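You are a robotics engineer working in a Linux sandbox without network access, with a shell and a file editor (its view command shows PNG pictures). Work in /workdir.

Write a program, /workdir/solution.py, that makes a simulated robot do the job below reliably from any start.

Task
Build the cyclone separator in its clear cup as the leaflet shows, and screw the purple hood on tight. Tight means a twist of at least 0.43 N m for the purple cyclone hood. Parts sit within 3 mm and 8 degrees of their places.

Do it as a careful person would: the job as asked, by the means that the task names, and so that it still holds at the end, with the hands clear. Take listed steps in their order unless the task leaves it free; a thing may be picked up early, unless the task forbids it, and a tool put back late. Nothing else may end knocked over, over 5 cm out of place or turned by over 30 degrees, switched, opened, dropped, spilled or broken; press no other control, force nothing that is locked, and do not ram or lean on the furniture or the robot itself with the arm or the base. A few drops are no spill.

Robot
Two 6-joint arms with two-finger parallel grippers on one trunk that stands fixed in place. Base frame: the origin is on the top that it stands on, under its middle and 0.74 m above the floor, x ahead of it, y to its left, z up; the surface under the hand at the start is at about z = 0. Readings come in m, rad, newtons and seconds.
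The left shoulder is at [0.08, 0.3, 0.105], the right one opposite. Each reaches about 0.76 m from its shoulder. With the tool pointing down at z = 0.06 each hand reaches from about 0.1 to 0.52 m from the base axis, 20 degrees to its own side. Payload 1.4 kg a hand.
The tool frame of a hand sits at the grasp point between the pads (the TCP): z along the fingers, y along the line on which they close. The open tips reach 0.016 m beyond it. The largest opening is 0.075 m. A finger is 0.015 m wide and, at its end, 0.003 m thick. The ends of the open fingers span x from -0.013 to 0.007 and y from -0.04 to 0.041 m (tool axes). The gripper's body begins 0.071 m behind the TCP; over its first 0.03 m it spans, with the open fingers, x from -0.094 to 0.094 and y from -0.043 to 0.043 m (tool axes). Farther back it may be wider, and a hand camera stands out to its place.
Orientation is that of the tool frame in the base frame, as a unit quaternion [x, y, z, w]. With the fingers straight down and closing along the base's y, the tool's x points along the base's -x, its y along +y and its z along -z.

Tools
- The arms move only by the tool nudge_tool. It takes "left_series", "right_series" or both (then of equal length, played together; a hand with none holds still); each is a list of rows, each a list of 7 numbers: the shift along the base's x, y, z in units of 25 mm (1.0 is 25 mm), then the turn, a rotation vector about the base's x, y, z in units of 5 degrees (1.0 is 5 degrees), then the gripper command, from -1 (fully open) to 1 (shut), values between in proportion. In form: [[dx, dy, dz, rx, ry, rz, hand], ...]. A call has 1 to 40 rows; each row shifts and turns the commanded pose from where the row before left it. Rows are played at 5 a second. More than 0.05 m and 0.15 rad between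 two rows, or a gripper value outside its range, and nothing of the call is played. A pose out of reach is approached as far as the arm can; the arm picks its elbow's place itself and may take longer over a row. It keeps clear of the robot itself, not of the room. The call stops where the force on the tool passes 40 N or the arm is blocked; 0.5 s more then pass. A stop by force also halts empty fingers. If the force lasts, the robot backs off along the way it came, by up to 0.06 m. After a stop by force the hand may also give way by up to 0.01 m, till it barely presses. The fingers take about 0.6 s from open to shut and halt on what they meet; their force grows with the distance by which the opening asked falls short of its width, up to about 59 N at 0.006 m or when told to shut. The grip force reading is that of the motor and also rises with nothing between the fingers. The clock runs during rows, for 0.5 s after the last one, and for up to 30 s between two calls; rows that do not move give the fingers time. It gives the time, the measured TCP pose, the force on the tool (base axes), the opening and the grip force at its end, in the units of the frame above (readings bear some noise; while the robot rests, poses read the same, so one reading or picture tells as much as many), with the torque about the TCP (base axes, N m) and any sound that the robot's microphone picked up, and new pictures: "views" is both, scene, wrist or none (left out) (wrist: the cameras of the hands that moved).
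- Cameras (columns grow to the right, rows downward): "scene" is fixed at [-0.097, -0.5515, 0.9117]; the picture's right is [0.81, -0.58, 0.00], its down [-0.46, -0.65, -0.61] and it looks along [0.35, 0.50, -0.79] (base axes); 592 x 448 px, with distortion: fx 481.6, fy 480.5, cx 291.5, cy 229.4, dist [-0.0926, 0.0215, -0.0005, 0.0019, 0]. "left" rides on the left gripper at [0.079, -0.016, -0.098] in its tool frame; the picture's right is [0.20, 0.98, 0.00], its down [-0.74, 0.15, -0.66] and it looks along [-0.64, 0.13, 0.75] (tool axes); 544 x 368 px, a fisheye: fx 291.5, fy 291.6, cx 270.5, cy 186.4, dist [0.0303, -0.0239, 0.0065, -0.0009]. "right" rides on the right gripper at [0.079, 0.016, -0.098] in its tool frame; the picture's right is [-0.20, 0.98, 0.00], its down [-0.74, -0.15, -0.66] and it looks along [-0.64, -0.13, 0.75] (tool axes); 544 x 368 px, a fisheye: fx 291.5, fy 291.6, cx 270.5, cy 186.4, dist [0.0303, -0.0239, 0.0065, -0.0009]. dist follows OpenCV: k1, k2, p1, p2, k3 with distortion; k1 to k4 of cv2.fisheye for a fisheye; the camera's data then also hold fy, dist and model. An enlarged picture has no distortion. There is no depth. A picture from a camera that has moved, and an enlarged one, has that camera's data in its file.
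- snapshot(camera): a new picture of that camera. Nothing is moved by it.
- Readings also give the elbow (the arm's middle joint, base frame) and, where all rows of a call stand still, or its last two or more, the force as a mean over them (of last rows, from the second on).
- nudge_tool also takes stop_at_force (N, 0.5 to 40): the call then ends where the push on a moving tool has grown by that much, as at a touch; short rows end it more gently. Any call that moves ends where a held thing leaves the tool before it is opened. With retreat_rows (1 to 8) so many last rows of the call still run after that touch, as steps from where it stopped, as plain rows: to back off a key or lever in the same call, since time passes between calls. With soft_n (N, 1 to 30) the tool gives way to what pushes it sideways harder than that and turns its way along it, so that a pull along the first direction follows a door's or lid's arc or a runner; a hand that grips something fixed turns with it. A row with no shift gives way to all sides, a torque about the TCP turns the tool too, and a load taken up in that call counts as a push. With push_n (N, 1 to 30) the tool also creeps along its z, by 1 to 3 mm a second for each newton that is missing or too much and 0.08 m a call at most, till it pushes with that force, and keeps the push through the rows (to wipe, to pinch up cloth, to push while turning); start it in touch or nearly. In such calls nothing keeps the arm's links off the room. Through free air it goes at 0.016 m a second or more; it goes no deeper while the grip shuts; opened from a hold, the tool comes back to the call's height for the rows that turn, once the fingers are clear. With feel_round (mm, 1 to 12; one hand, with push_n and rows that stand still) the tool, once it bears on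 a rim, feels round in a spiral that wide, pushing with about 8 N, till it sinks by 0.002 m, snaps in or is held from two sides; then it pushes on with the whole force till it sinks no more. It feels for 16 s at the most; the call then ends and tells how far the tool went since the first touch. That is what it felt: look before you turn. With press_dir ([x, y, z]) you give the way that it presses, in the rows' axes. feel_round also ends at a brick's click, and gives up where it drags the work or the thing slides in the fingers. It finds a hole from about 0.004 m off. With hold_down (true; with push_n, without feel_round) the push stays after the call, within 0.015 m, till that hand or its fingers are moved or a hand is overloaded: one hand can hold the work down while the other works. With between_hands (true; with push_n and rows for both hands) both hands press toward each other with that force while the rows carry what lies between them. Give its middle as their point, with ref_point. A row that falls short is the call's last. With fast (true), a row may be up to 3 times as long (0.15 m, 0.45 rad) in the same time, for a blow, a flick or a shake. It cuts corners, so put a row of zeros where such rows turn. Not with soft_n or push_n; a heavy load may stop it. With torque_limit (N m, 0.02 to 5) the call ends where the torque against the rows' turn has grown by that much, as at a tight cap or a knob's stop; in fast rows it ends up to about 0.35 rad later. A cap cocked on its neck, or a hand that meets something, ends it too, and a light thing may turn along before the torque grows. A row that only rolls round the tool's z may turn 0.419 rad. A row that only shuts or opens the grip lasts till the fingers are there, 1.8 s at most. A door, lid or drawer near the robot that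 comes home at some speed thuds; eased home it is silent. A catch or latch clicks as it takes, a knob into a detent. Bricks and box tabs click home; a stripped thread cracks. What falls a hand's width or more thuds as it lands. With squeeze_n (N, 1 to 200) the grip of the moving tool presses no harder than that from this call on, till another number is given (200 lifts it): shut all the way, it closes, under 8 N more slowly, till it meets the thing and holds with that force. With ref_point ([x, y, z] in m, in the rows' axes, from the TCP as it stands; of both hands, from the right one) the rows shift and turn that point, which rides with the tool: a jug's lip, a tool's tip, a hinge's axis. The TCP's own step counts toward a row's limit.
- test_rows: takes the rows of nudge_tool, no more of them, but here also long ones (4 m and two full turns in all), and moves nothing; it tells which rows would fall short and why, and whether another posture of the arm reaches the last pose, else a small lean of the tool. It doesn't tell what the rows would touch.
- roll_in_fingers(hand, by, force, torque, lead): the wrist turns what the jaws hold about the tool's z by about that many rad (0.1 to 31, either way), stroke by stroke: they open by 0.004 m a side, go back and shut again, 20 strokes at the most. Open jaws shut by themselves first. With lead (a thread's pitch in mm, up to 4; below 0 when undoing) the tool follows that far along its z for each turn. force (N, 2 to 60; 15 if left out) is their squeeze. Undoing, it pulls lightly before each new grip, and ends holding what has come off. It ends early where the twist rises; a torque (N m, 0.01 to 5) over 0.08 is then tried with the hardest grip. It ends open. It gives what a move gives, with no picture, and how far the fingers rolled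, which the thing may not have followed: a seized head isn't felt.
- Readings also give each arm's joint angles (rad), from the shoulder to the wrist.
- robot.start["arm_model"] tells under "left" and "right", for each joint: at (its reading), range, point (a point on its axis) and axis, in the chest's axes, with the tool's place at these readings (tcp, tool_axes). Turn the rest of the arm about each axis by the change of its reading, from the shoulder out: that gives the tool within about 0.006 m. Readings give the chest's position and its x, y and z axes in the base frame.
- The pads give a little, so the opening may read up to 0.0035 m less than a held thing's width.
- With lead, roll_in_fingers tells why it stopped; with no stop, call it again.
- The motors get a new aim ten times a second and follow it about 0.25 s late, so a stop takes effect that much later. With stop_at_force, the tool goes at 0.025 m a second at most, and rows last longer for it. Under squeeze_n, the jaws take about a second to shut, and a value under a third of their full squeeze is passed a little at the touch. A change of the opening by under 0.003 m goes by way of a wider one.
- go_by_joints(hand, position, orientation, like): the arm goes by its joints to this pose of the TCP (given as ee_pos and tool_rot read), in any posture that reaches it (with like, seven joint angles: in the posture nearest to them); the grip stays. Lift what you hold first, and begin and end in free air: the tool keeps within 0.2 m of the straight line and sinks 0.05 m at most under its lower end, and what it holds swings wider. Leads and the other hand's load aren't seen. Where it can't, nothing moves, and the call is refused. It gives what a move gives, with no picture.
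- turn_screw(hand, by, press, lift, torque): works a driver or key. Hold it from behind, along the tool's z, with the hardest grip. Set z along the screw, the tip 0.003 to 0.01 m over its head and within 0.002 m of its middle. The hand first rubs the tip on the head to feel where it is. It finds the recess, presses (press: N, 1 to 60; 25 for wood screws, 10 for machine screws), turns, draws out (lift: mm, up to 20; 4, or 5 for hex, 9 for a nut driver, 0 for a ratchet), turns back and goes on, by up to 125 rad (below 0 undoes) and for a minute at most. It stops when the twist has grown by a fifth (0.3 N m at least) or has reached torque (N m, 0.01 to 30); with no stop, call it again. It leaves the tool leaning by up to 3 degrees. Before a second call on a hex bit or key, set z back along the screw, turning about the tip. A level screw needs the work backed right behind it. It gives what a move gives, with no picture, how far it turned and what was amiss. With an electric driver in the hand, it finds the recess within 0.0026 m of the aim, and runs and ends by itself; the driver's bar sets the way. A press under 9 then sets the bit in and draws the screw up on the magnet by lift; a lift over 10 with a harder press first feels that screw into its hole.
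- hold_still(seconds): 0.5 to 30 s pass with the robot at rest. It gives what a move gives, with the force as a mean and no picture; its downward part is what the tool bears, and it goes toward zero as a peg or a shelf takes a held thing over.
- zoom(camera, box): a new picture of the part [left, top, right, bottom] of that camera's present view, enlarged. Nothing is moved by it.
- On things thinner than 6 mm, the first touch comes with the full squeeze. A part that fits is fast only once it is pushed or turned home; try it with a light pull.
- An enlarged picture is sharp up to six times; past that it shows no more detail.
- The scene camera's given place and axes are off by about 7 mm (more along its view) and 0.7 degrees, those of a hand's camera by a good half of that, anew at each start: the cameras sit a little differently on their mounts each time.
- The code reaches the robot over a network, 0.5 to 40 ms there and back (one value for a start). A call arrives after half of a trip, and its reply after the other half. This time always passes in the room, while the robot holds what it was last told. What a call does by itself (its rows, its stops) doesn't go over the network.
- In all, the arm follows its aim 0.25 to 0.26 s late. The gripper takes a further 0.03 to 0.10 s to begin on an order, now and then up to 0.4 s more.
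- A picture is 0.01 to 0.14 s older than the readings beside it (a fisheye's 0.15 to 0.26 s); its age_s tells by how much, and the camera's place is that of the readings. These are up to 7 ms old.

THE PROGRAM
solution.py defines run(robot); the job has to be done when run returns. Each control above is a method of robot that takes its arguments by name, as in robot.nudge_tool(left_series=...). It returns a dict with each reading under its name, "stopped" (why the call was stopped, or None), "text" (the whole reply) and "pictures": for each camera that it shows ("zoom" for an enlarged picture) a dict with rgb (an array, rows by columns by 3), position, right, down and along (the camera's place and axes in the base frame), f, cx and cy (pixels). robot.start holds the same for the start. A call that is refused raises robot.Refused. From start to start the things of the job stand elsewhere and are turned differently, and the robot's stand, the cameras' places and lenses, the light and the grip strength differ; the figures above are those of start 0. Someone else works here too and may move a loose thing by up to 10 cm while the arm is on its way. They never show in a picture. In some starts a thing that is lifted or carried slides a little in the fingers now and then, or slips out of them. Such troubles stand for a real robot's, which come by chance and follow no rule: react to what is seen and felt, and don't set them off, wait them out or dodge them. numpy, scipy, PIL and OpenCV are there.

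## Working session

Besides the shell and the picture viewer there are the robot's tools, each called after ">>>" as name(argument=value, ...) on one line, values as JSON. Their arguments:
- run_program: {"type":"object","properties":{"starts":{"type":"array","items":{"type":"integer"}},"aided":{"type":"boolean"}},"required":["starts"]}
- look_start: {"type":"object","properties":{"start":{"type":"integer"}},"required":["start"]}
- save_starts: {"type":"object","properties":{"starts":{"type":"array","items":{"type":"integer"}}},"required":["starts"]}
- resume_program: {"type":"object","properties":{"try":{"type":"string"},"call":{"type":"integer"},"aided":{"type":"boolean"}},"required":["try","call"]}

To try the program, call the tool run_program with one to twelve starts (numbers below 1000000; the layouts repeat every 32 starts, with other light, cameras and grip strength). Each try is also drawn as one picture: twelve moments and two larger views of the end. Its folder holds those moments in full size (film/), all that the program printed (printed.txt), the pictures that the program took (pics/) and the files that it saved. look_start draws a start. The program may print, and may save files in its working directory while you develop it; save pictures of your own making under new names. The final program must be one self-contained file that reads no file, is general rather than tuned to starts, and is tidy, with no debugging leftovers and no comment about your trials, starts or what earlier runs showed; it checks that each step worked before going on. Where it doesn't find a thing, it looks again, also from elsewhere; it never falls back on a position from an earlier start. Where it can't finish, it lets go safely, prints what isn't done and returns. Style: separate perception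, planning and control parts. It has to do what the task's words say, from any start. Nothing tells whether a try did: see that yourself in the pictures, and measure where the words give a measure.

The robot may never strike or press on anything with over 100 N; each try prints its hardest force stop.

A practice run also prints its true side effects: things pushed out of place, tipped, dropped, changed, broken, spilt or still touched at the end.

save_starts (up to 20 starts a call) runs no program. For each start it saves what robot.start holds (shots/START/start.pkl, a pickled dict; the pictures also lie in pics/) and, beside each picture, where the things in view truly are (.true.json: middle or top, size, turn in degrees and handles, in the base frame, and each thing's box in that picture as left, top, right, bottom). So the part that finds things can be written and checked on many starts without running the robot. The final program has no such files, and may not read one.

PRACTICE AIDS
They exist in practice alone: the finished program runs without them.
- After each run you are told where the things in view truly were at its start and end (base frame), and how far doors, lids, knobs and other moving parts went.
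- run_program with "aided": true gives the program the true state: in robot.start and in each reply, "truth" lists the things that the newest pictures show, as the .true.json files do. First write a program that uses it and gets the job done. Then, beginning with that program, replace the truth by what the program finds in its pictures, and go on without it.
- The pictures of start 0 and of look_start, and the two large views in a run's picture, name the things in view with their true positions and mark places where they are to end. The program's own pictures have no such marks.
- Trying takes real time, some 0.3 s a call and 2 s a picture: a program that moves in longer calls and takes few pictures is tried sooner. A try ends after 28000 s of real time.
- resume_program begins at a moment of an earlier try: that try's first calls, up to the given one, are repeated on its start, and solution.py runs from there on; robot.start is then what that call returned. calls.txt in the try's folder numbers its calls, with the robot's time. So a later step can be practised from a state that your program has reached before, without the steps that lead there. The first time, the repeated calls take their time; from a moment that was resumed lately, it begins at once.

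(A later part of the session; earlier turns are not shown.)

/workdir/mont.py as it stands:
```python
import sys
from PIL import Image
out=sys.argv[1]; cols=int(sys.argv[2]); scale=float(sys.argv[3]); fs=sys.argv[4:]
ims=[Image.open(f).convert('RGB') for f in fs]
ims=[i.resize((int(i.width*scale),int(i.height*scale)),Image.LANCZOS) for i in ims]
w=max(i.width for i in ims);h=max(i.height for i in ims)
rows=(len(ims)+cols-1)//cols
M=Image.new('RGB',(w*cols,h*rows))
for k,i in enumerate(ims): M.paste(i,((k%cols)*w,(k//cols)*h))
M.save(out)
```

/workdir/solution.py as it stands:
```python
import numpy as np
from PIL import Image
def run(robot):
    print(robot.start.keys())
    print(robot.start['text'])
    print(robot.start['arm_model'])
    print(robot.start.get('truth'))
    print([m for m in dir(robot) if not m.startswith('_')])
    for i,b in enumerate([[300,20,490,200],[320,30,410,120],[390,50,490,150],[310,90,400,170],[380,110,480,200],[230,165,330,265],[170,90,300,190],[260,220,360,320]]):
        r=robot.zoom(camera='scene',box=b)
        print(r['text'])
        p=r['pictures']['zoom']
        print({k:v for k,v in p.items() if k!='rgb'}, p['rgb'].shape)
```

View /tmp/m.png

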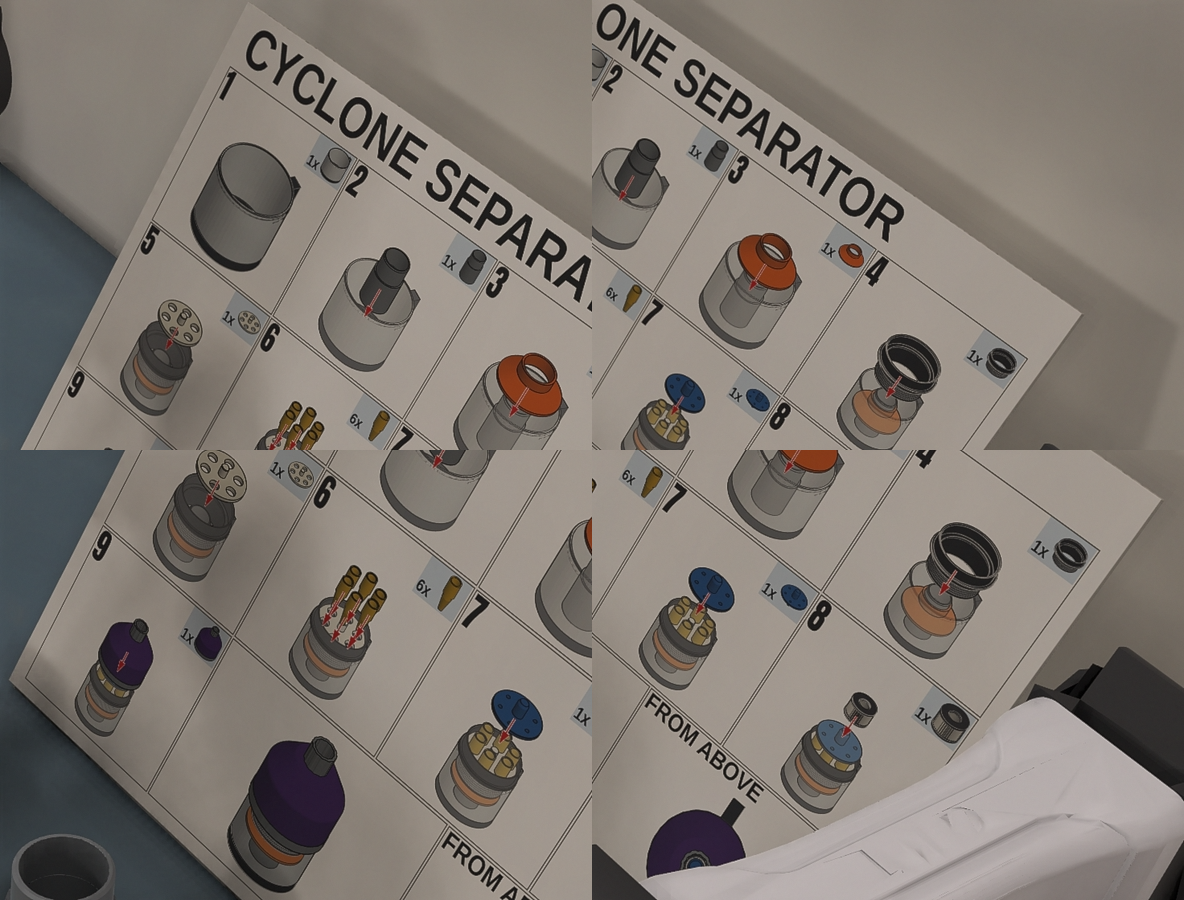

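View /tmp/m2.png

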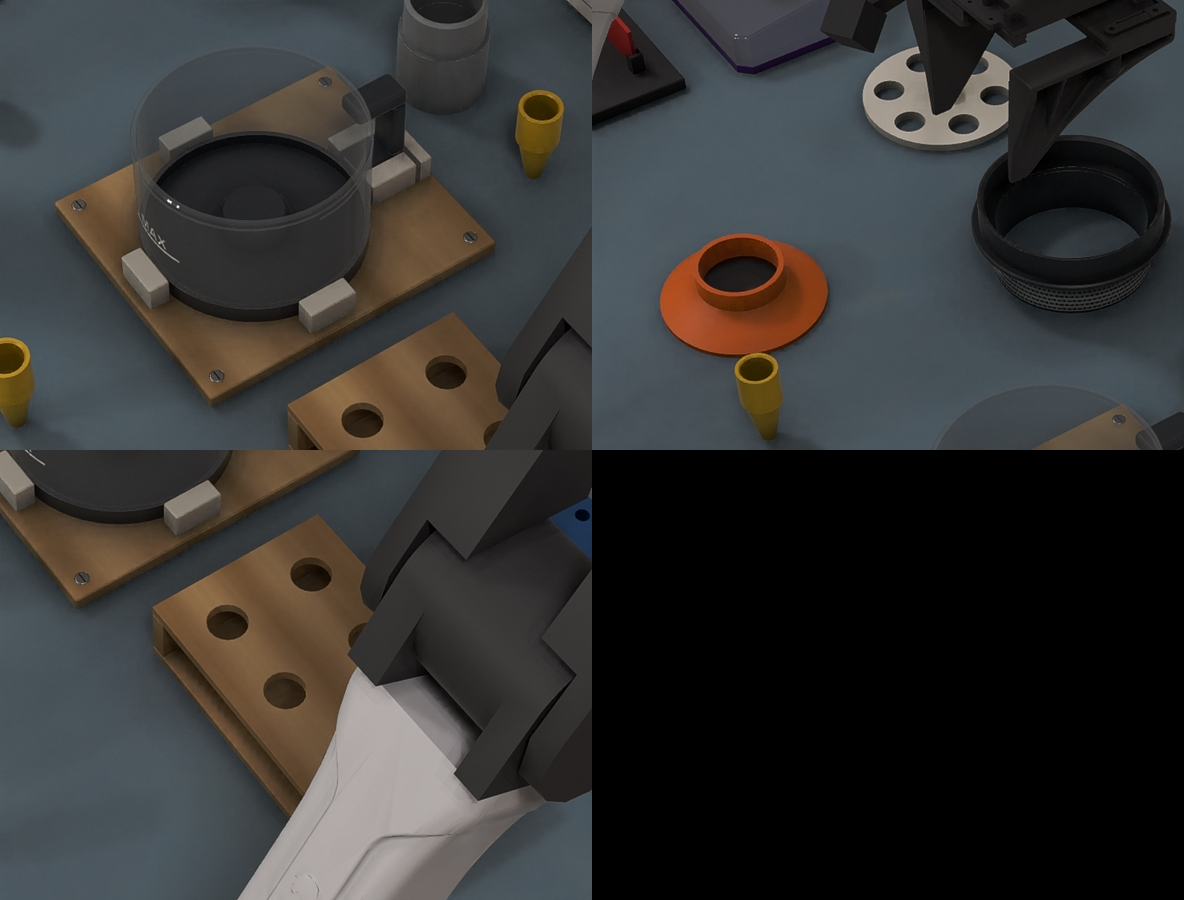

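```bash
cd /workdir; ls shots/0 shots/0/pics; python3 mont.py /tmp/m.png 3 1 shots/{1,2,3,4,5,6}/pics/000_scene.png; python3 mont.py /tmp/m2.png 3 1 shots/{7,8,9,10,11,12}/pics/000_scene.png
python3 - <<'EOF'
import json,pickle
for s in range(16):
    T={}
    for c in ['scene','left','right']:
        for t in json.load(open(f'shots/{s}/pics/000_{c}.true.json'))['things']:
            T[(t['name'],tuple(t['centre']))]=t
    d=pickle.load(open(f'shots/{s}/start.pkl','rb'))
    print('---',s,d['left_ee_pos'],d['right_ee_pos'],d['pictures']['scene']['position'],d['pictures']['scene']['along'],d['pictures']['scene']['f'],d['pictures']['scene']['rgb'].shape)
    print('; '.join(f"{k[0].split()[-1]} {t['centre']} {t['yaw']:.0f}"+(f" tilt{t['tilt']}" if t['tilt'] else '') for k,t in sorted(T.items())))
EOF
```

```text
shots/0:
pics
start.pkl

shots/0/pics:
000_left.json
000_left.png
000_left.true.json
000_right.json
000_right.png
000_right.true.json
000_scene.json
000_scene.png
000_scene.true.json
--- 0 [0.3964, 0.295, 0.1076] [0.3984, -0.2948, 0.1218] [-0.097  -0.5515  0.9117] [ 0.3533  0.497  -0.7926] 481.6 (448, 592, 3)
disc [0.427, -0.1, 0.018] -90; cup [0.308, 0.065, 0.049] -90; stand [0.282, -0.13, 0.02] -90; leaflet [0.636, 0.065, 0.133] -90; tube [0.443, 0.103, 0.034] 120; shroud [0.442, 0.268, 0.025] 62; skirt [0.258, 0.349, 0.014] 76; hood [0.489, -0.269, 0.053] -121; cartridge [0.301, -0.335, 0.015] 140; deck [0.455, 0.441, 0.01] 142; cone [0.076, -0.092, 0.027] 170; cone [0.13, 0.036, 0.027] -100; cone [0.172, -0.335, 0.027] -73; cone [0.217, 0.243, 0.027] 12; cone [0.346, -0.145, 0.027] 173; cone [0.445, 0.02, 0.027] 63
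--- 1 [0.3968, 0.2952, 0.1074] [0.398, -0.2951, 0.1196] [-0.5334 -1.1764  1.208 ] [ 0.4724  0.6469 -0.5987] 558.4 (448, 592, 3)
disc [0.41, -0.153, 0.018] 11; cup [0.308, 0.065, 0.049] -90; stand [0.282, -0.13, 0.02] -90; leaflet [0.636, 0.065, 0.133] -90; tube [0.121, 0.157, 0.034] 168; shroud [0.427, 0.204, 0.025] 89; skirt [0.305, 0.355, 0.014] -91; hood [0.578, -0.291, 0.053] -22; cartridge [0.354, -0.299, 0.015] -63; deck [0.513, 0.387, 0.01] -168; cone [0.143, -0.105, 0.027] -144; cone [0.175, -0.056, 0.027] 97; cone [0.207, -0.099, 0.027] -172; cone [0.224, -0.223, 0.027] -16; cone [0.385, -0.05, 0.027] -128; cone [0.455, 0.013, 0.027] 110
--- 2 [0.3959, 0.2951, 0.1129] [0.3972, -0.2953, 0.119] [0.0799 0.4375 0.9631] [ 0.1879 -0.4814 -0.8561] 453.0 (448, 592, 3)
disc [0.419, -0.262, 0.018] -92; cover [0.426, 0.47, 0.029] -90; stand [0.282, -0.28, 0.02] -90; tube [0.133, 0.027, 0.034] 92; shroud [0.427, 0.089, 0.025] -82; skirt [0.24, 0.099, 0.014] -98; hood [0.438, -0.408, 0.053] 90; comb [0.302, 0.47, 0.024] -90; cartridge [0.251, -0.46, 0.015] 22; deck [0.522, 0.261, 0.01] -39; cone [0.134, -0.247, 0.027] -110; cone [0.165, -0.13, 0.027] 50; cone [0.203, -0.2, 0.027] -154; cone [0.285, -0.187, 0.027] 34; cone [0.459, -0.015, 0.027] -103; cone [0.475, -0.088, 0.027] 109
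--- 3 [0.3965, 0.2949, 0.113] [0.3981, -0.2949, 0.1189] [0.0519 0.3762 0.9631] [ 0.2566 -0.4911 -0.8325] 454.6 (448, 592, 3)
disc [0.41, -0.277, 0.018] -3; cover [0.426, 0.42, 0.029] -90; stand [0.282, -0.33, 0.02] -90; tube [0.327, 0.025, 0.034] 104; shroud [0.458, 0.053, 0.025] -87; skirt [0.182, 0.111, 0.014] -179; hood [0.545, -0.478, 0.053] 52; comb [0.302, 0.42, 0.024] -90; cartridge [0.14, -0.484, 0.015] 50; deck [0.449, 0.196, 0.01] -93; cone [0.159, -0.08, 0.027] 69; cone [0.254, 0.026, 0.027] 12; cone [0.333, -0.483, 0.027] -73; cone [0.39, -0.437, 0.027] 19; cone [0.441, -0.18, 0.027] 83; cone [0.468, -0.098, 0.027] 21
--- 4 [0.3951, 0.2951, 0.1162] [0.3965, -0.2955, 0.1193] [-0.1725  0.5695  0.8982] [ 0.4587 -0.478  -0.7491] 528.8 (448, 592, 3)
disc [0.422, -0.21, 0.018] -93; cover [0.426, 0.52, 0.029] -90; stand [0.216, -0.201, 0.02] -74; tube [0.144, 0.154, 0.034] 90; shroud [0.429, 0.132, 0.025] -88; skirt [0.248, 0.291, 0.014] 44; hood [0.537, -0.373, 0.053] -136; comb [0.302, 0.52, 0.024] -90; cartridge [0.374, -0.348, 0.015] 90; deck [0.427, 0.344, 0.01] -16; cone [0.167, -0.1, 0.01] 14 tilt77; cone [0.189, -0.324, 0.027] -157; cone [0.19, -0.06, 0.027] -38; cone [0.199, 0.07, 0.027] 120; cone [0.326, 0.098, 0.027] 30; cone [0.442, -0.126, 0.027] -158
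--- 5 [0.3973, 0.2957, 0.1132] [0.3978, -0.2953, 0.1192] [-0.1881  0.5734  0.8591] [ 0.4382 -0.5634 -0.7004] 473.1 (448, 592, 3)
disc [0.423, -0.184, 0.018] 141; cover [0.426, 0.52, 0.029] -90; stand [0.282, -0.23, 0.02] -90; tube [0.158, 0.11, 0.034] -7; shroud [0.456, 0.15, 0.025] 175; skirt [0.302, 0.127, 0.014] 72; hood [0.537, -0.363, 0.053] -148; comb [0.302, 0.52, 0.024] -90; cartridge [0.066, -0.118, 0.015] 73; deck [0.459, 0.338, 0.01] -84; cone [0.172, -0.13, 0.027] -39; cone [0.209, -0.373, 0.027] -106; cone [0.278, -0.398, 0.027] -56; cone [0.421, -0.06, 0.027] 158; cone [0.457, 0.016, 0.027] 127; cone [0.496, -0.063, 0.027] -76
--- 6 [0.3943, 0.2954, 0.1138] [0.3968, -0.2953, 0.1193] [-0.3887 -0.8436  1.5719] [ 0.4     0.3765 -0.8356] 558.4 (448, 592, 3)
disc [0.436, -0.335, 0.018] -2; cover [0.426, 0.42, 0.029] -90; stand [0.282, -0.33, 0.02] -90; tube [0.319, 0.196, 0.034] -113; shroud [0.395, 0.054, 0.025] -88; skirt [0.199, 0.017, 0.014] -25; hood [0.504, -0.48, 0.053] 102; comb [0.302, 0.42, 0.024] -90; cartridge [0.182, -0.395, 0.015] -104; deck [0.452, 0.208, 0.01] 152; cone [0.074, -0.495, 0.027] 41; cone [0.115, -0.121, 0.027] 98; cone [0.144, -0.181, 0.027] 119; cone [0.188, -0.08, 0.027] 79; cone [0.324, -0.453, 0.027] 28; cone [0.425, -0.231, 0.027] -53
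--- 7 [0.3959, 0.2956, 0.1126] [0.397, -0.2952, 0.1194] [-0.0601  0.1777  1.4531] [ 0.2286 -0.06   -0.9717] 558.4 (448, 592, 3)
disc [0.455, -0.102, 0.018] -18; cup [0.308, 0.065, 0.049] -90; stand [0.282, -0.13, 0.02] -90; leaflet [0.636, 0.065, 0.133] -90; tube [0.173, 0.222, 0.034] 9; shroud [0.429, 0.256, 0.025] -87; skirt [0.247, 0.406, 0.014] -167; hood [0.49, -0.257, 0.053] -95; cartridge [0.297, -0.279, 0.015] 149; deck [0.544, 0.421, 0.01] 179; cone [0.166, -0.177, 0.027] 0; cone [0.36, -0.13, 0.027] 48; cone [0.388, -0.282, 0.027] 136; cone [0.428, 0.06, 0.027] 28; cone [0.434, 0.0, 0.027] -94; cone [0.495, -0.002, 0.027] -2
--- 8 [0.3972, 0.2952, 0.1132] [0.3981, -0.2952, 0.1194] [-0.2     0.5416  0.8991] [ 0.4503 -0.4696 -0.7594] 459.2 (448, 592, 3)
block [0.247, 0.538, 0.022] -90; disc [0.452, -0.147, 0.018] -103; cover [0.426, 0.57, 0.029] -90; stand [0.282, -0.18, 0.02] -90; tube [0.395, 0.335, 0.034] -76; shroud [0.411, 0.188, 0.025] -91; skirt [0.248, 0.264, 0.014] 54; hood [0.458, -0.324, 0.053] 116; cartridge [0.127, -0.003, 0.015] -98; deck [0.522, 0.369, 0.01] 45; cone [0.119, -0.08, 0.027] 29; cone [0.163, -0.185, 0.027] -84; cone [0.217, -0.319, 0.027] -135; cone [0.247, 0.139, 0.027] 141; cone [0.266, -0.325, 0.027] -177; cone [0.446, -0.037, 0.027] 118
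--- 9 [0.3973, 0.2955, 0.1186] [0.3971, -0.295, 0.1249] [-0.4777  0.8754  1.3957] [ 0.4207 -0.5245 -0.7402] 558.4 (448, 592, 3)
block [0.197, 0.438, 0.022] -90; disc [0.394, -0.219, 0.018] -6; cover [0.376, 0.47, 0.029] -90; stand [0.232, -0.28, 0.02] -90; tube [0.385, -0.108, 0.034] 92; shroud [0.368, 0.081, 0.025] -141; skirt [0.192, 0.265, 0.014] -68; hood [0.44, -0.426, 0.053] -28; comb [0.252, 0.47, 0.024] -90; cartridge [0.019, -0.157, 0.015] 22; deck [0.37, 0.27, 0.01] -105; cone [0.086, -0.421, 0.027] -63; cone [0.093, -0.088, 0.027] 128; cone [0.117, -0.027, 0.027] 86; cone [0.26, -0.437, 0.027] -42; cone [0.426, -0.305, 0.027] 148
--- 10 [0.3963, 0.2954, 0.1129] [0.3967, -0.2953, 0.1197] [ 0.0564 -1.1636  0.7283] [ 0.2774  0.7583 -0.5899] 479.9 (448, 592, 3)
disc [0.452, -0.491, 0.018] -87; cup [0.308, -0.335, 0.049] -90; cover [0.426, 0.22, 0.029] -90; tube [0.448, -0.114, 0.034] -117; shroud [0.213, -0.181, 0.025] -20; skirt [0.316, 0.012, 0.014] -62; hood [0.492, -0.708, 0.053] -20; comb [0.302, 0.22, 0.024] -90; cartridge [0.093, -0.603, 0.015] 93; deck [0.484, 0.035, 0.01] -44; cone [0.159, -0.656, 0.027] 101; cone [0.163, -0.579, 0.027] -139; cone [0.19, -0.447, 0.027] 97; cone [0.231, -0.686, 0.027] 17; cone [0.332, -0.637, 0.027] -80; cone [0.484, -0.4, 0.027] 71
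--- 11 [0.3976, 0.296, 0.1105] [0.3989, -0.2955, 0.1189] [-0.1431  0.5684  0.8797] [ 0.3967 -0.5303 -0.7493] 518.7 (448, 592, 3)
disc [0.461, -0.024, 0.018] 161; cover [0.426, 0.52, 0.029] -90; stand [0.282, -0.23, 0.02] -90; tube [0.138, 0.133, 0.034] 11; shroud [0.389, 0.173, 0.025] -93; skirt [0.244, 0.271, 0.014] -66; hood [0.545, -0.369, 0.053] -118; comb [0.302, 0.52, 0.024] -90; cartridge [0.175, -0.18, 0.015] -63; deck [0.458, 0.308, 0.01] -86; cone [0.127, -0.028, 0.027] 144; cone [0.215, 0.122, 0.027] 79; cone [0.371, -0.164, 0.027] 137; cone [0.381, -0.389, 0.027] 129; cone [0.428, -0.119, 0.027] 74; cone [0.447, -0.174, 0.027] -16
--- 12 [0.3957, 0.295, 0.114] [0.3951, -0.2952, 0.1206] [-0.2658 -1.3719  1.4407] [ 0.3508  0.5916 -0.726 ] 558.4 (448, 592, 3)
disc [0.402, -0.382, 0.018] -95; cup [0.308, -0.235, 0.049] -90; cover [0.426, 0.32, 0.029] -90; tube [0.474, -0.184, 0.034] 171; shroud [0.422, -0.061, 0.025] -84; skirt [0.244, 0.003, 0.014] -26; hood [0.509, -0.574, 0.053] 15; comb [0.302, 0.32, 0.024] -90; cartridge [0.303, -0.611, 0.015] 146; deck [0.517, 0.125, 0.01] 144; cone [0.12, -0.618, 0.027] -102; cone [0.166, -0.485, 0.027] 33; cone [0.181, -0.402, 0.027] -168; cone [0.189, -0.332, 0.027] 11; cone [0.378, -0.52, 0.027] -162; cone [0.5, -0.253, 0.027] -47
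--- 13 [0.3972, 0.2956, 0.1131] [0.3962, -0.2954, 0.1198] [-0.0319  0.2948  1.0153] [ 0.3333 -0.4932 -0.8035] 507.3 (448, 592, 3)
disc [0.455, -0.505, 0.018] -67; cup [0.308, -0.335, 0.049] -90; cover [0.426, 0.22, 0.029] -90; tube [0.44, -0.325, 0.034] -60; shroud [0.417, -0.142, 0.025] 24; skirt [0.217, -0.055, 0.014] -56; hood [0.555, -0.658, 0.053] 88; comb [0.302, 0.22, 0.024] -90; cartridge [0.086, -0.645, 0.015] -47; deck [0.567, 0.048, 0.01] -68; cone [0.091, -0.47, 0.027] 80; cone [0.182, -0.306, 0.027] 37; cone [0.192, -0.546, 0.027] -93; cone [0.267, -0.203, 0.027] 87; cone [0.318, -0.643, 0.027] 65; cone [0.357, -0.465, 0.027] 81
--- 14 [0.3965, 0.2951, 0.1201] [0.3957, -0.2952, 0.1262] [0.0341 0.1626 1.1922] [ 0.2285 -0.0758 -0.9706] 462.2 (448, 592, 3)
disc [0.441, -0.078, 0.018] -72; cup [0.308, 0.065, 0.049] -90; stand [0.282, -0.13, 0.02] -90; leaflet [0.636, 0.065, 0.133] -90; tube [0.187, 0.11, 0.034] 94; shroud [0.427, 0.258, 0.025] 104; skirt [0.338, 0.443, 0.014] 129; hood [0.519, -0.263, 0.053] -142; cartridge [0.36, -0.317, 0.015] 35; deck [0.555, 0.44, 0.01] 18; cone [0.105, 0.124, 0.027] 149; cone [0.107, -0.074, 0.027] 107; cone [0.157, -0.223, 0.027] 94; cone [0.368, -0.221, 0.027] 9; cone [0.426, 0.045, 0.027] -25; cone [0.494, 0.076, 0.027] 58
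--- 15 [0.3981, 0.2958, 0.112] [0.3973, -0.2948, 0.1192] [-0.313   0.4865  0.7265] [ 0.5647 -0.5788 -0.5883] 451.7 (448, 592, 3)
disc [0.463, -0.134, 0.018] -87; cover [0.426, 0.47, 0.029] -90; stand [0.282, -0.28, 0.02] -90; tube [0.153, -0.015, 0.034] -88; shroud [0.436, 0.132, 0.025] 83; skirt [0.257, 0.131, 0.014] 107; hood [0.436, -0.299, 0.053] 98; comb [0.302, 0.47, 0.024] -90; cartridge [0.159, -0.244, 0.015] -164; deck [0.486, 0.289, 0.01] -50; cone [0.122, -0.102, 0.027] 62; cone [0.176, -0.091, 0.027] 17; cone [0.187, -0.353, 0.027] 153; cone [0.215, -0.478, 0.027] 23; cone [0.313, -0.48, 0.027] -100; cone [0.375, -0.186, 0.027] 31
```

View /tmp/m.png

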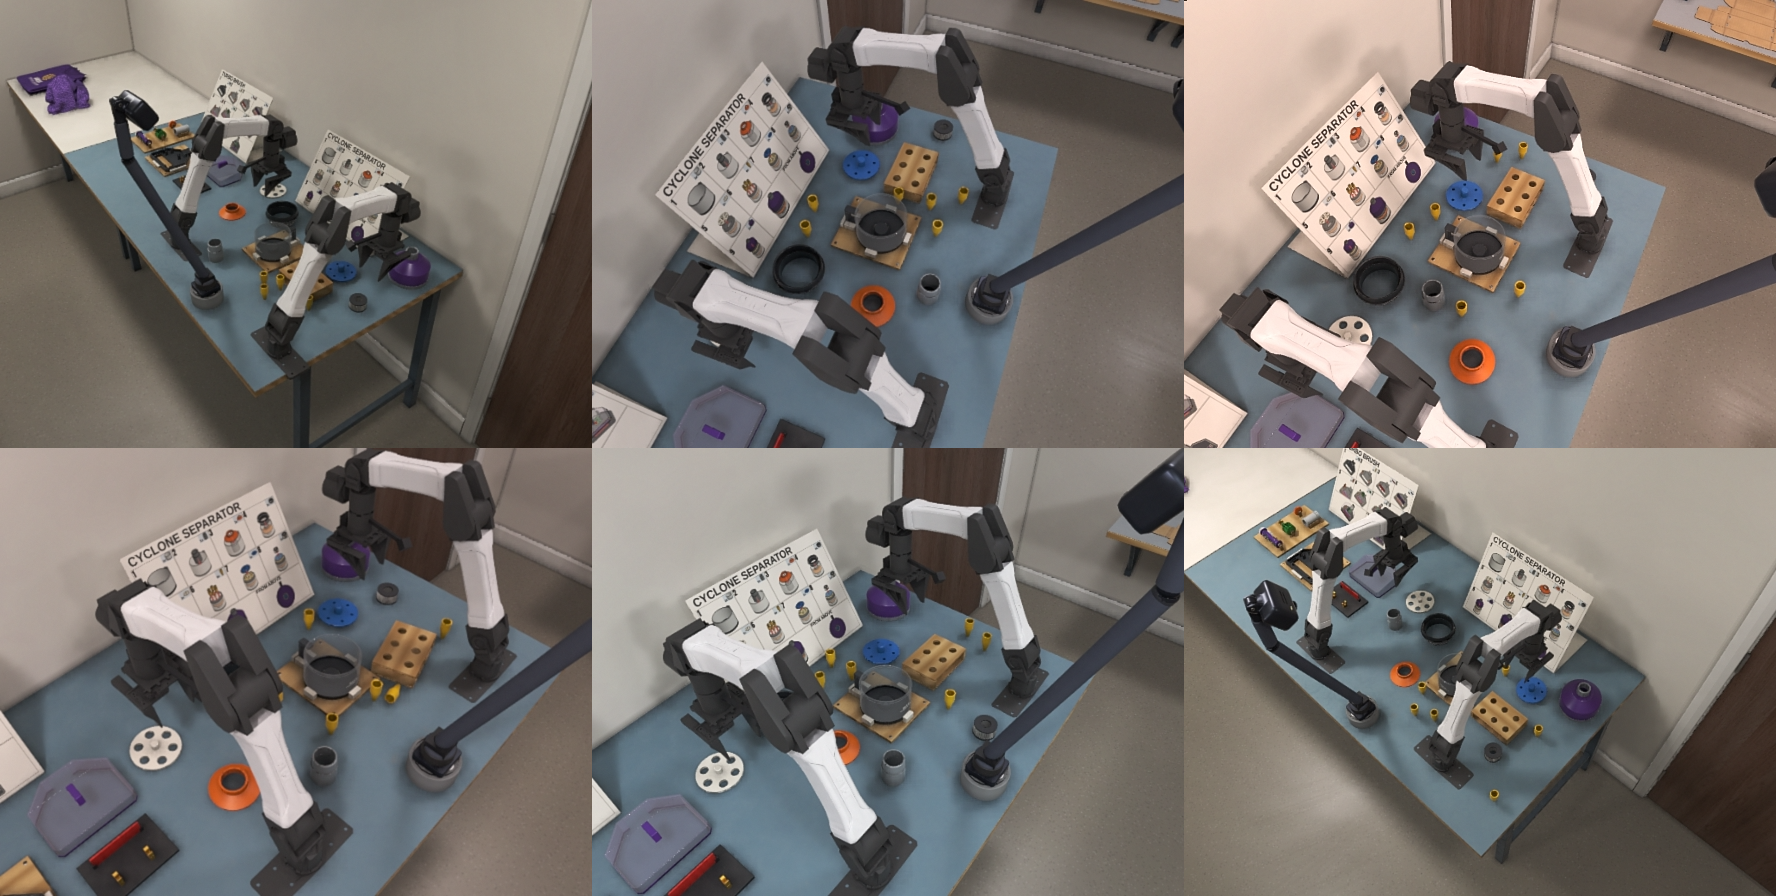

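View /tmp/m2.png

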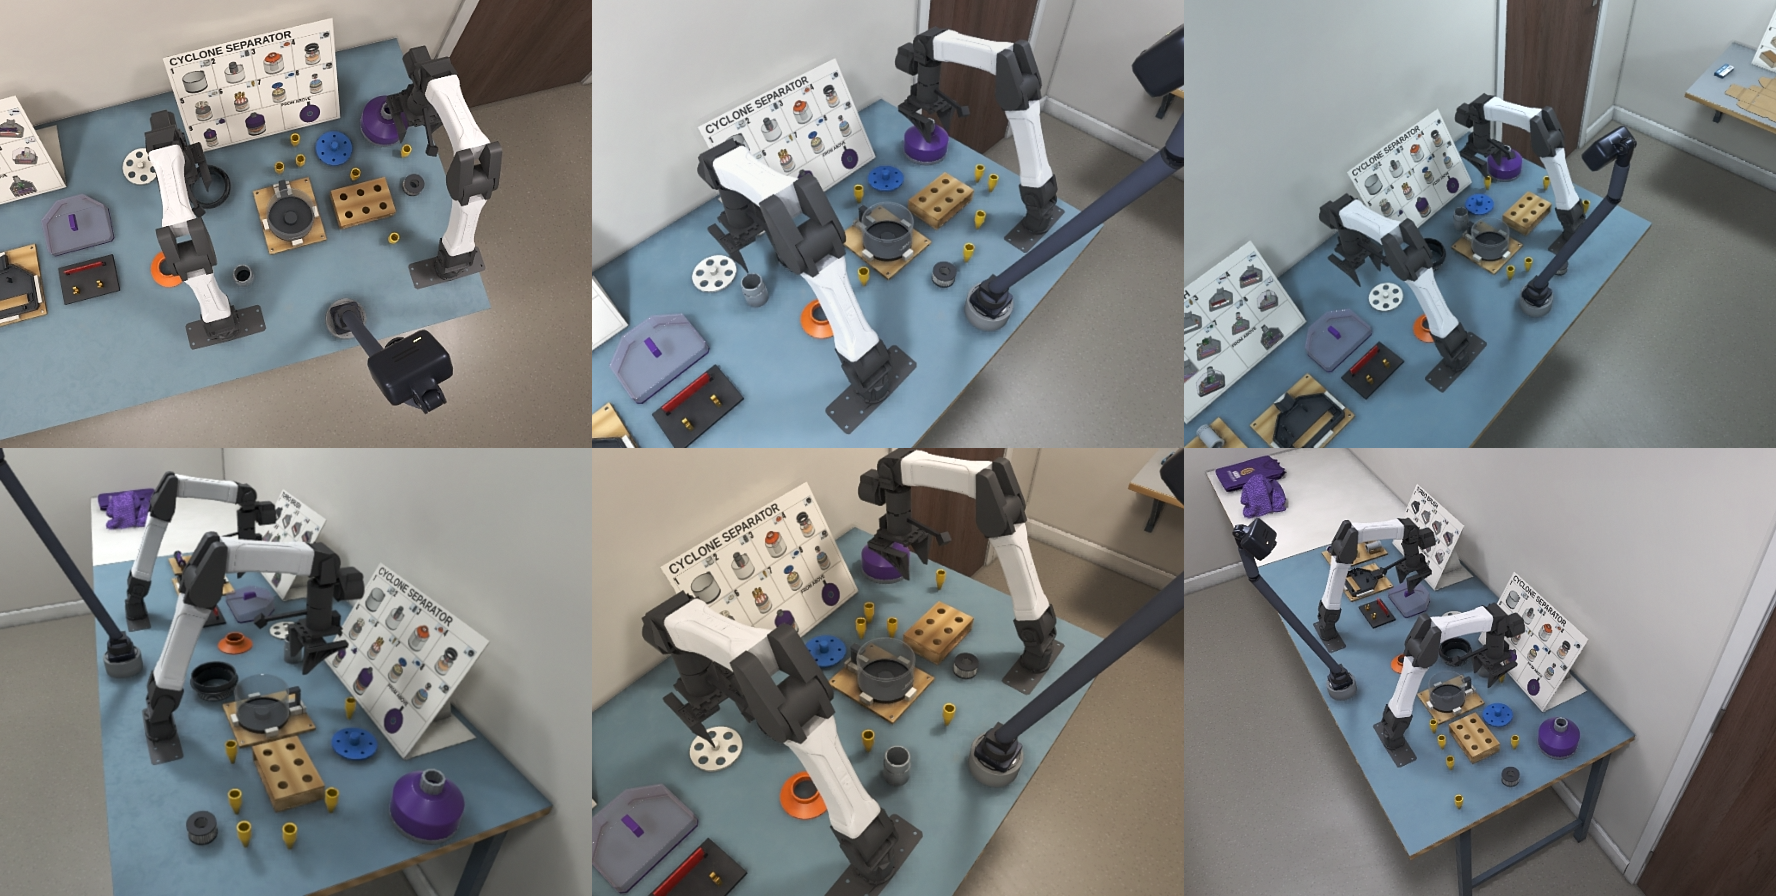

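>>> look_start(start=4)

```text
clock: 0.0
left_ee_pos: [0.3951, 0.2951, 0.1162]
left_tool_rot: [0.0, 1.0, -0.004, -0.011]
left_ft_force: [-0.7, -0.5, 0.8]
left_moment: [-0.01, 0.01, -0.02]
left_gripper_width: 0.0748
left_grip_force: 0.1
left_joint angles: [0.009, 0.442, 0.0, 1.325, 1.398, 1.562, 0.01]
left_elbow: [0.1893, 0.2951, 0.3432]
right_ee_pos: [0.3965, -0.2955, 0.1193]
right_tool_rot: [0.003, 1.0, 0.004, -0.017]
right_ft_force: [-0.8, -0.1, 0.9]
right_moment: [-0.01, -0.01, -0.01]
right_gripper_width: 0.0749
right_grip_force: 0.1
right_joint angles: [0.007, 0.461, 0.0, 1.286, 1.431, 1.564, 0.012]
right_elbow: [0.1952, -0.2999, 0.3419]
chest position: [0.0, 0.0001, 0.1049]
chest axes: [[1.0, 0.0, 0.0], [0.0, 1.0, 0.0], [0.0, 0.0, 1.0]]
pictures: runs/003_start4/pics/000_scene.png, runs/003_start4/pics/000_right.png, runs/003_start4/pics/000_left.png
```

View /workdir/runs/002_start0/film.png

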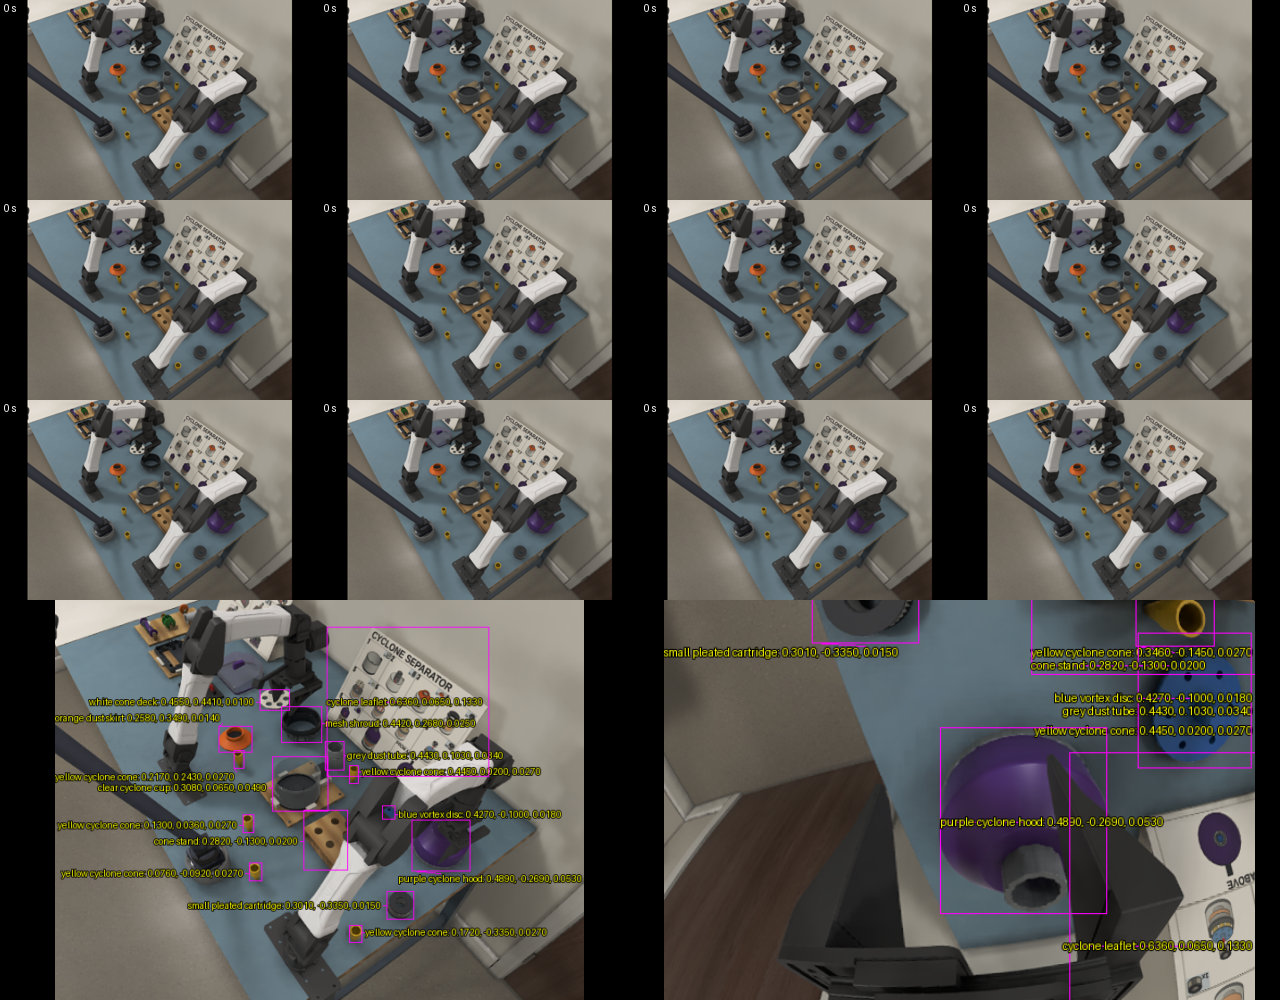

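```bash
mkdir -p /workdir/dev; cd /workdir; cat > dev/kin.py <<'EOF'
import numpy as np
from scipy.spatial.transform import Rotation as Rot
SIDE={'left':1.0,'right':-1.0}
BASE_X,BASE_Y,SH_OFF,SH_Z=0.06,0.30,0.02,0.105
L1,L2,L2OFF,L3,L4,LX=0.264,0.2523,0.2402,0.074,0.1663,0.044
QLO=np.array([-2.58,-1.535,0.035,-1.5359,0.035,-2.059]); QHI=np.array([3.019,2.059,3.054,1.5359,3.1067,2.059])
def rx(a): c,s=np.cos(a),np.sin(a); return np.array([[1,0,0],[0,c,-s],[0,s,c]])
def ry(a): c,s=np.cos(a),np.sin(a); return np.array([[c,0,s],[0,1,0],[-s,0,c]])
def rz(a): c,s=np.cos(a),np.sin(a); return np.array([[c,-s,0],[s,c,0],[0,0,1]])
def q6(q): q=np.asarray(q,float); return q[[0,1,3,4,5,6]] if len(q)==7 else q
def fk(hand,q):
    q=q6(q); s=SIDE[hand]
    R=rz(-s*q[0]); p=np.array([BASE_X,s*BASE_Y,SH_Z])+R@[SH_OFF,0,0]
    R=R@ry(q[1]); p=p+R@[0,0,L1]
    R=R@ry(q[2]); p=p+R@ry(-L2OFF)@[0,0,L2]
    R=R@ry(q[3]); p=p+R@[0,0,L3]
    R=R@rx(-s*(q[4]-np.pi/2))@rz(-s*q[5])
    return p+R@[LX,0,L4],R
def ik(hand,p,R):
    s=SIDE[hand]; w=np.asarray(p)-R@[LX,0,L4]-[BASE_X,s*BASE_Y,SH_Z]
    yaw=np.arctan2(w[1],w[0]); M=rz(-yaw)@R
    a=-np.arcsin(np.clip(M[1,2],-1,1)); th=np.arctan2(M[0,2],M[2,2])%(2*np.pi)
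    N=rx(-a)@ry(-th)@M; b=np.arctan2(N[1,0],N[0,0])
    r=np.hypot(w[0],w[1])-SH_OFF-L3*np.sin(th); z=w[2]-L3*np.cos(th)
    c=(r*r+z*z-L1*L1-L2*L2)/(2*L1*L2)
    if abs(c)>1: return None
    e=np.arccos(c); q2=np.arctan2(r,z)-np.arctan2(L2*np.sin(e),L1+L2*np.cos(e))
    return np.array([-s*yaw,q2,e+L2OFF,th-q2-e-L2OFF,np.pi/2-s*a,-s*b])
def margin(q): return -1 if q is None else float(min((q-QLO).min(),(QHI-q).min()))
DOWN=np.diag([-1.,1,-1])
def ori(yaw,pitch=0.,roll=0.):
    """heading yaw, fingers pitched outward by pitch"""
    return rz(yaw)@ry(-pitch)@rx(roll)@DOWN
EOF
cat > /tmp/t.py <<'EOF'
import sys,pickle; sys.path.insert(0,'/workdir/dev')
from kin import *
for s in range(4):
    d=pickle.load(open(f'/workdir/shots/{s}/start.pkl','rb'))
    for h in SIDE:
        q=d['arm_model'][h]['at']; p,R=fk(h,q)
        Rr=Rot.from_quat(d[h+'_tool_rot']).as_matrix()
        print(np.round((p-d[h+'_ee_pos'])*1000,1),np.round(np.degrees(Rot.from_matrix(R@Rr.T).as_rotvec()),2),np.abs(ik(h,p,R)-q6(q)).max())
        c=d['pictures'][h]; print('   cam',np.round(R.T@(c['position']-p),4),np.round(R.T@c['right'],3),np.round(R.T@c['along'],3),c['f'],c['cx'],c['cy'],c['dist'],c['rgb'].shape)
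print('max z by radius, pitch')
for r in [0.1,0.15,0.2,0.25,0.3,0.35,0.4,0.45,0.5,0.55,0.6,0.65]:
    o=[]
    for pit in [0,10,20,30,45,60]:
        zs=[z for z in np.arange(0,0.6,0.005) if margin(ik('right',[0.06+r,-0.3,z],ori(0,np.radians(pit))))>0.02]
        o.append(f'{min(zs):.2f}-{max(zs):.3f}' if zs else '   none   ')
    print(r,o)
EOF
python3 /tmp/t.py
```

```text
[ 0.2 -0.1  0. ] [-0.02 -0.04 -0.01] 7.771561172376096e-16
   cam [ 0.0786 -0.015  -0.0973] [0.203 0.979 0.   ] [-0.642  0.133  0.755] 291.5 270.5 186.4 [ 0.0303 -0.0239  0.0065 -0.0009] (368, 544, 3)
[-0.  -0.2  0.1] [ 0.   -0.04  0.04] 2.220446049250313e-16
   cam [ 0.0784  0.016  -0.0984] [-0.202  0.979  0.   ] [-0.643 -0.133  0.754] 291.5 270.5 186.4 [ 0.0303 -0.0239  0.0065 -0.0009] (368, 544, 3)
[-0.   0.3 -0. ] [-0.08 -0.01 -0.03] 4.440892098500626e-16
   cam [ 0.0797 -0.0162 -0.0974] [0.202 0.979 0.001] [-0.644  0.132  0.754] 291.5 270.5 186.4 [ 0.0303 -0.0239  0.0065 -0.0009] (368, 544, 3)
[0.1 0.  0.2] [ 0.1  -0.04  0.09] 4.440892098500626e-16
   cam [ 0.0785  0.0167 -0.0982] [-0.204  0.979  0.001] [-0.643 -0.135  0.754] 291.5 270.5 186.4 [ 0.0303 -0.0239  0.0065 -0.0009] (368, 544, 3)
[-0.   0.1 -0. ] [0.01 0.05 0.  ] 6.661338147750939e-16
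   cam [ 0.0794 -0.017  -0.0972] [0.202 0.979 0.001] [-0.643  0.132  0.754] 291.5 270.5 186.4 [ 0.0303 -0.0239  0.0065 -0.0009] (368, 544, 3)
[-0.   0.   0.1] [ 0.02  0.   -0.  ] 4.440892098500626e-16
   cam [ 0.0788  0.0167 -0.0985] [-0.203  0.979  0.001] [-0.643 -0.134  0.754] 291.5 270.5 186.4 [ 0.0303 -0.0239  0.0065 -0.0009] (368, 544, 3)
[0.2 0.  0.1] [-0.04  0.01 -0.05] 2.220446049250313e-16
   cam [ 0.078  -0.0156 -0.0974] [ 0.204  0.979 -0.002] [-0.644  0.135  0.753] 291.5 270.5 186.4 [ 0.0303 -0.0239  0.0065 -0.0009] (368, 544, 3)
[ 0.  -0.3  0.2] [-0.03  0.04  0.06] 2.220446049250313e-16
   cam [ 0.0787  0.0159 -0.0983] [-0.201  0.98  -0.002] [-0.644 -0.131  0.753] 291.5 270.5 186.4 [ 0.0303 -0.0239  0.0065 -0.0009] (368, 544, 3)
max z by radius, pitch
0.1 ['0.00-0.140', '0.00-0.160', '0.00-0.185', '0.00-0.215', '0.07-0.280', '   none   ']
0.15 ['0.00-0.160', '0.00-0.190', '0.00-0.220', '0.00-0.260', '0.00-0.325', '0.11-0.405']
0.2 ['0.00-0.170', '0.00-0.205', '0.00-0.240', '0.00-0.285', '0.00-0.355', '0.04-0.430']
0.25 ['0.00-0.170', '0.00-0.210', '0.00-0.255', '0.00-0.295', '0.00-0.370', '0.03-0.445']
0.3 ['0.00-0.160', '0.00-0.205', '0.00-0.255', '0.00-0.300', '0.00-0.375', '0.00-0.445']
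0.35 ['0.00-0.140', '0.00-0.195', '0.00-0.245', '0.00-0.295', '0.00-0.370', '0.00-0.440']
0.4 ['0.00-0.105', '0.00-0.165', '0.00-0.225', '0.00-0.280', '0.00-0.355', '0.00-0.425']
0.45 ['0.00-0.045', '0.00-0.125', '0.00-0.190', '0.00-0.250', '0.00-0.330', '0.00-0.400']
0.5 ['   none   ', '0.00-0.045', '0.00-0.135', '0.00-0.200', '0.00-0.290', '0.00-0.370']
0.55 ['   none   ', '   none   ', '0.00-0.025', '0.00-0.130', '0.00-0.240', '0.00-0.330']
0.6 ['   none   ', '   none   ', '   none   ', '0.00-0.010', '0.00-0.170', '0.00-0.280']
0.65 ['   none   ', '   none   ', '   none   ', '   none   ', '0.00-0.060', '0.00-0.210']
```

```bash
cd /workdir; cat > dev/explore_lib.py <<'EOF'
import time,pickle,os
class X:
    def __init__(s,robot):
        s.r=robot; s.last=robot.start; s.log=[]; s.cmd={}; s.grip={h:-1. for h in SIDE}
        for h in SIDE: s.cmd[h]=s.meas(h)
    def meas(s,h): return np.array(s.last[h+'_ee_pos']),Rot.from_quat(s.last[h+'_tool_rot']).as_matrix()
    def q(s,h): return q6(s.last[h+'_joint angles'])
    def rows(s,h,p,R,step=0.03,astep=0.1,joint=True):
        p0,R0=s.cmd[h]; qa,qb=ik(h,p0,R0),ik(h,p,R)
        ang=Rot.from_matrix(R@R0.T).as_rotvec()
        n=int(max(1,np.ceil(np.linalg.norm(p-p0)/step),np.ceil(np.linalg.norm(ang)/astep)))
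        if joint: n=int(n*1.3)+1
        out=[]; pp,RR=p0,R0
        for k in range(1,n+1):
            t=k/n
            if joint: pn,Rn=fk(h,qa+(qb-qa)*t)
            else: pn,Rn=p0+(p-p0)*t,Rot.from_rotvec(ang*t).as_matrix()@R0
            out.append([*((pn-pp)/0.025),*(Rot.from_matrix(Rn@RR.T).as_rotvec()/np.radians(5)),s.grip[h]]); pp,RR=pn,Rn
        return [[float(v) for v in r] for r in out]
    def move(s,h,p,R,step=0.03,astep=0.1,joint=True,settle=0,**kw):
        p=np.asarray(p,float); rows=s.rows(h,p,R,step,astep,joint)+[[0]*6+[s.grip[h]]]*settle
        t=time.time()
        while rows:
            s.last=s.r.nudge_tool(**{h+'_series':rows[:40]},**kw); rows=rows[40:]
        s.cmd[h]=(p,R); pm,Rm=s.meas(h)
        print(h,'t %.1f real %.1f'%(s.last['clock'],time.time()-t),'err mm',np.round((pm-p)*1000,1),'deg',np.round(np.degrees(Rot.from_matrix(Rm@R.T).as_rotvec()),1),'F',s.last[h+'_ft_force'],s.last['stopped'])
        return s.last
    def shot(s,cam,box=None,tag=''):
        t=time.time()
        r=s.r.snapshot(camera=cam) if box is None else s.r.zoom(camera=cam,box=[int(b) for b in box])
        pic=list(r['pictures'].values())[0]
        s.log.append(dict(cam=cam,tag=tag,box=box,pic=pic,truth=r.get('truth'),read={k:v for k,v in s.last.items() if k not in('pictures','truth','text','arm_model')}))
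        print('shot',len(s.log),cam,'real %.1f'%(time.time()-t))
        return pic
    def save(s): pickle.dump(s.log,open('log.pkl','wb'))
def look_pose(h,target,dist,yaw,pitch):
    s=SIDE[h]; R=ori(yaw,pitch); c=np.array([0.079,-0.016*s,-0.098]); al=np.array([-0.643,0.133*s,0.754])
    return np.asarray(target)-R@(c+al*dist),R
EOF
cat > dev/e1.py <<'EOF'
def run(robot):
    print(os.getcwd(),os.listdir('/workdir') if os.path.exists('/workdir') else None, os.cpu_count())
    x=X(robot); d=np.radians
    for h in SIDE:
        p,R=x.cmd[h]
        x.move(h,[0.36,p[1],0.2],ori(0,d(20)),joint=False)
    print(x.last['text'])
    for i in range(2):
        x.move('right',*x.cmd['right'])
    r=robot.hold_still(seconds=2); print(r['text'])
    p=x.shot('scene'); p=x.shot('right'); print({k:v for k,v in p.items() if k!='rgb'})
    p=x.shot('right',[0,0,544,368]); print({k:v for k,v in p.items() if k!='rgb'},p['rgb'].shape)
    p=x.shot('right',[200,100,300,200]); print({k:v for k,v in p.items() if k!='rgb'},p['rgb'].shape)
    p=x.shot('right',[0,0,100,100]); print({k:v for k,v in p.items() if k!='rgb'},p['rgb'].shape)
    x.shot('scene',[330,100,520,300])
    for pos,yaw,pit in [([0.22,-0.08,0.16],55,0),([0.2,-0.1,0.2],55,12),([0.25,-0.03,0.16],55,10),([0.15,-0.1,0.16],30,0),([0.25,-0.1,0.2],20,15)]:
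        R=ori(d(yaw),d(pit)); print(ik('right',pos,R))
        x.move('right',pos,R); x.shot('right')
    x.shot('scene',[200,100,400,300])
    x.save()
EOF
cat dev/kin.py dev/explore_lib.py dev/e1.py > solution.py
```

```text
(no output)
```

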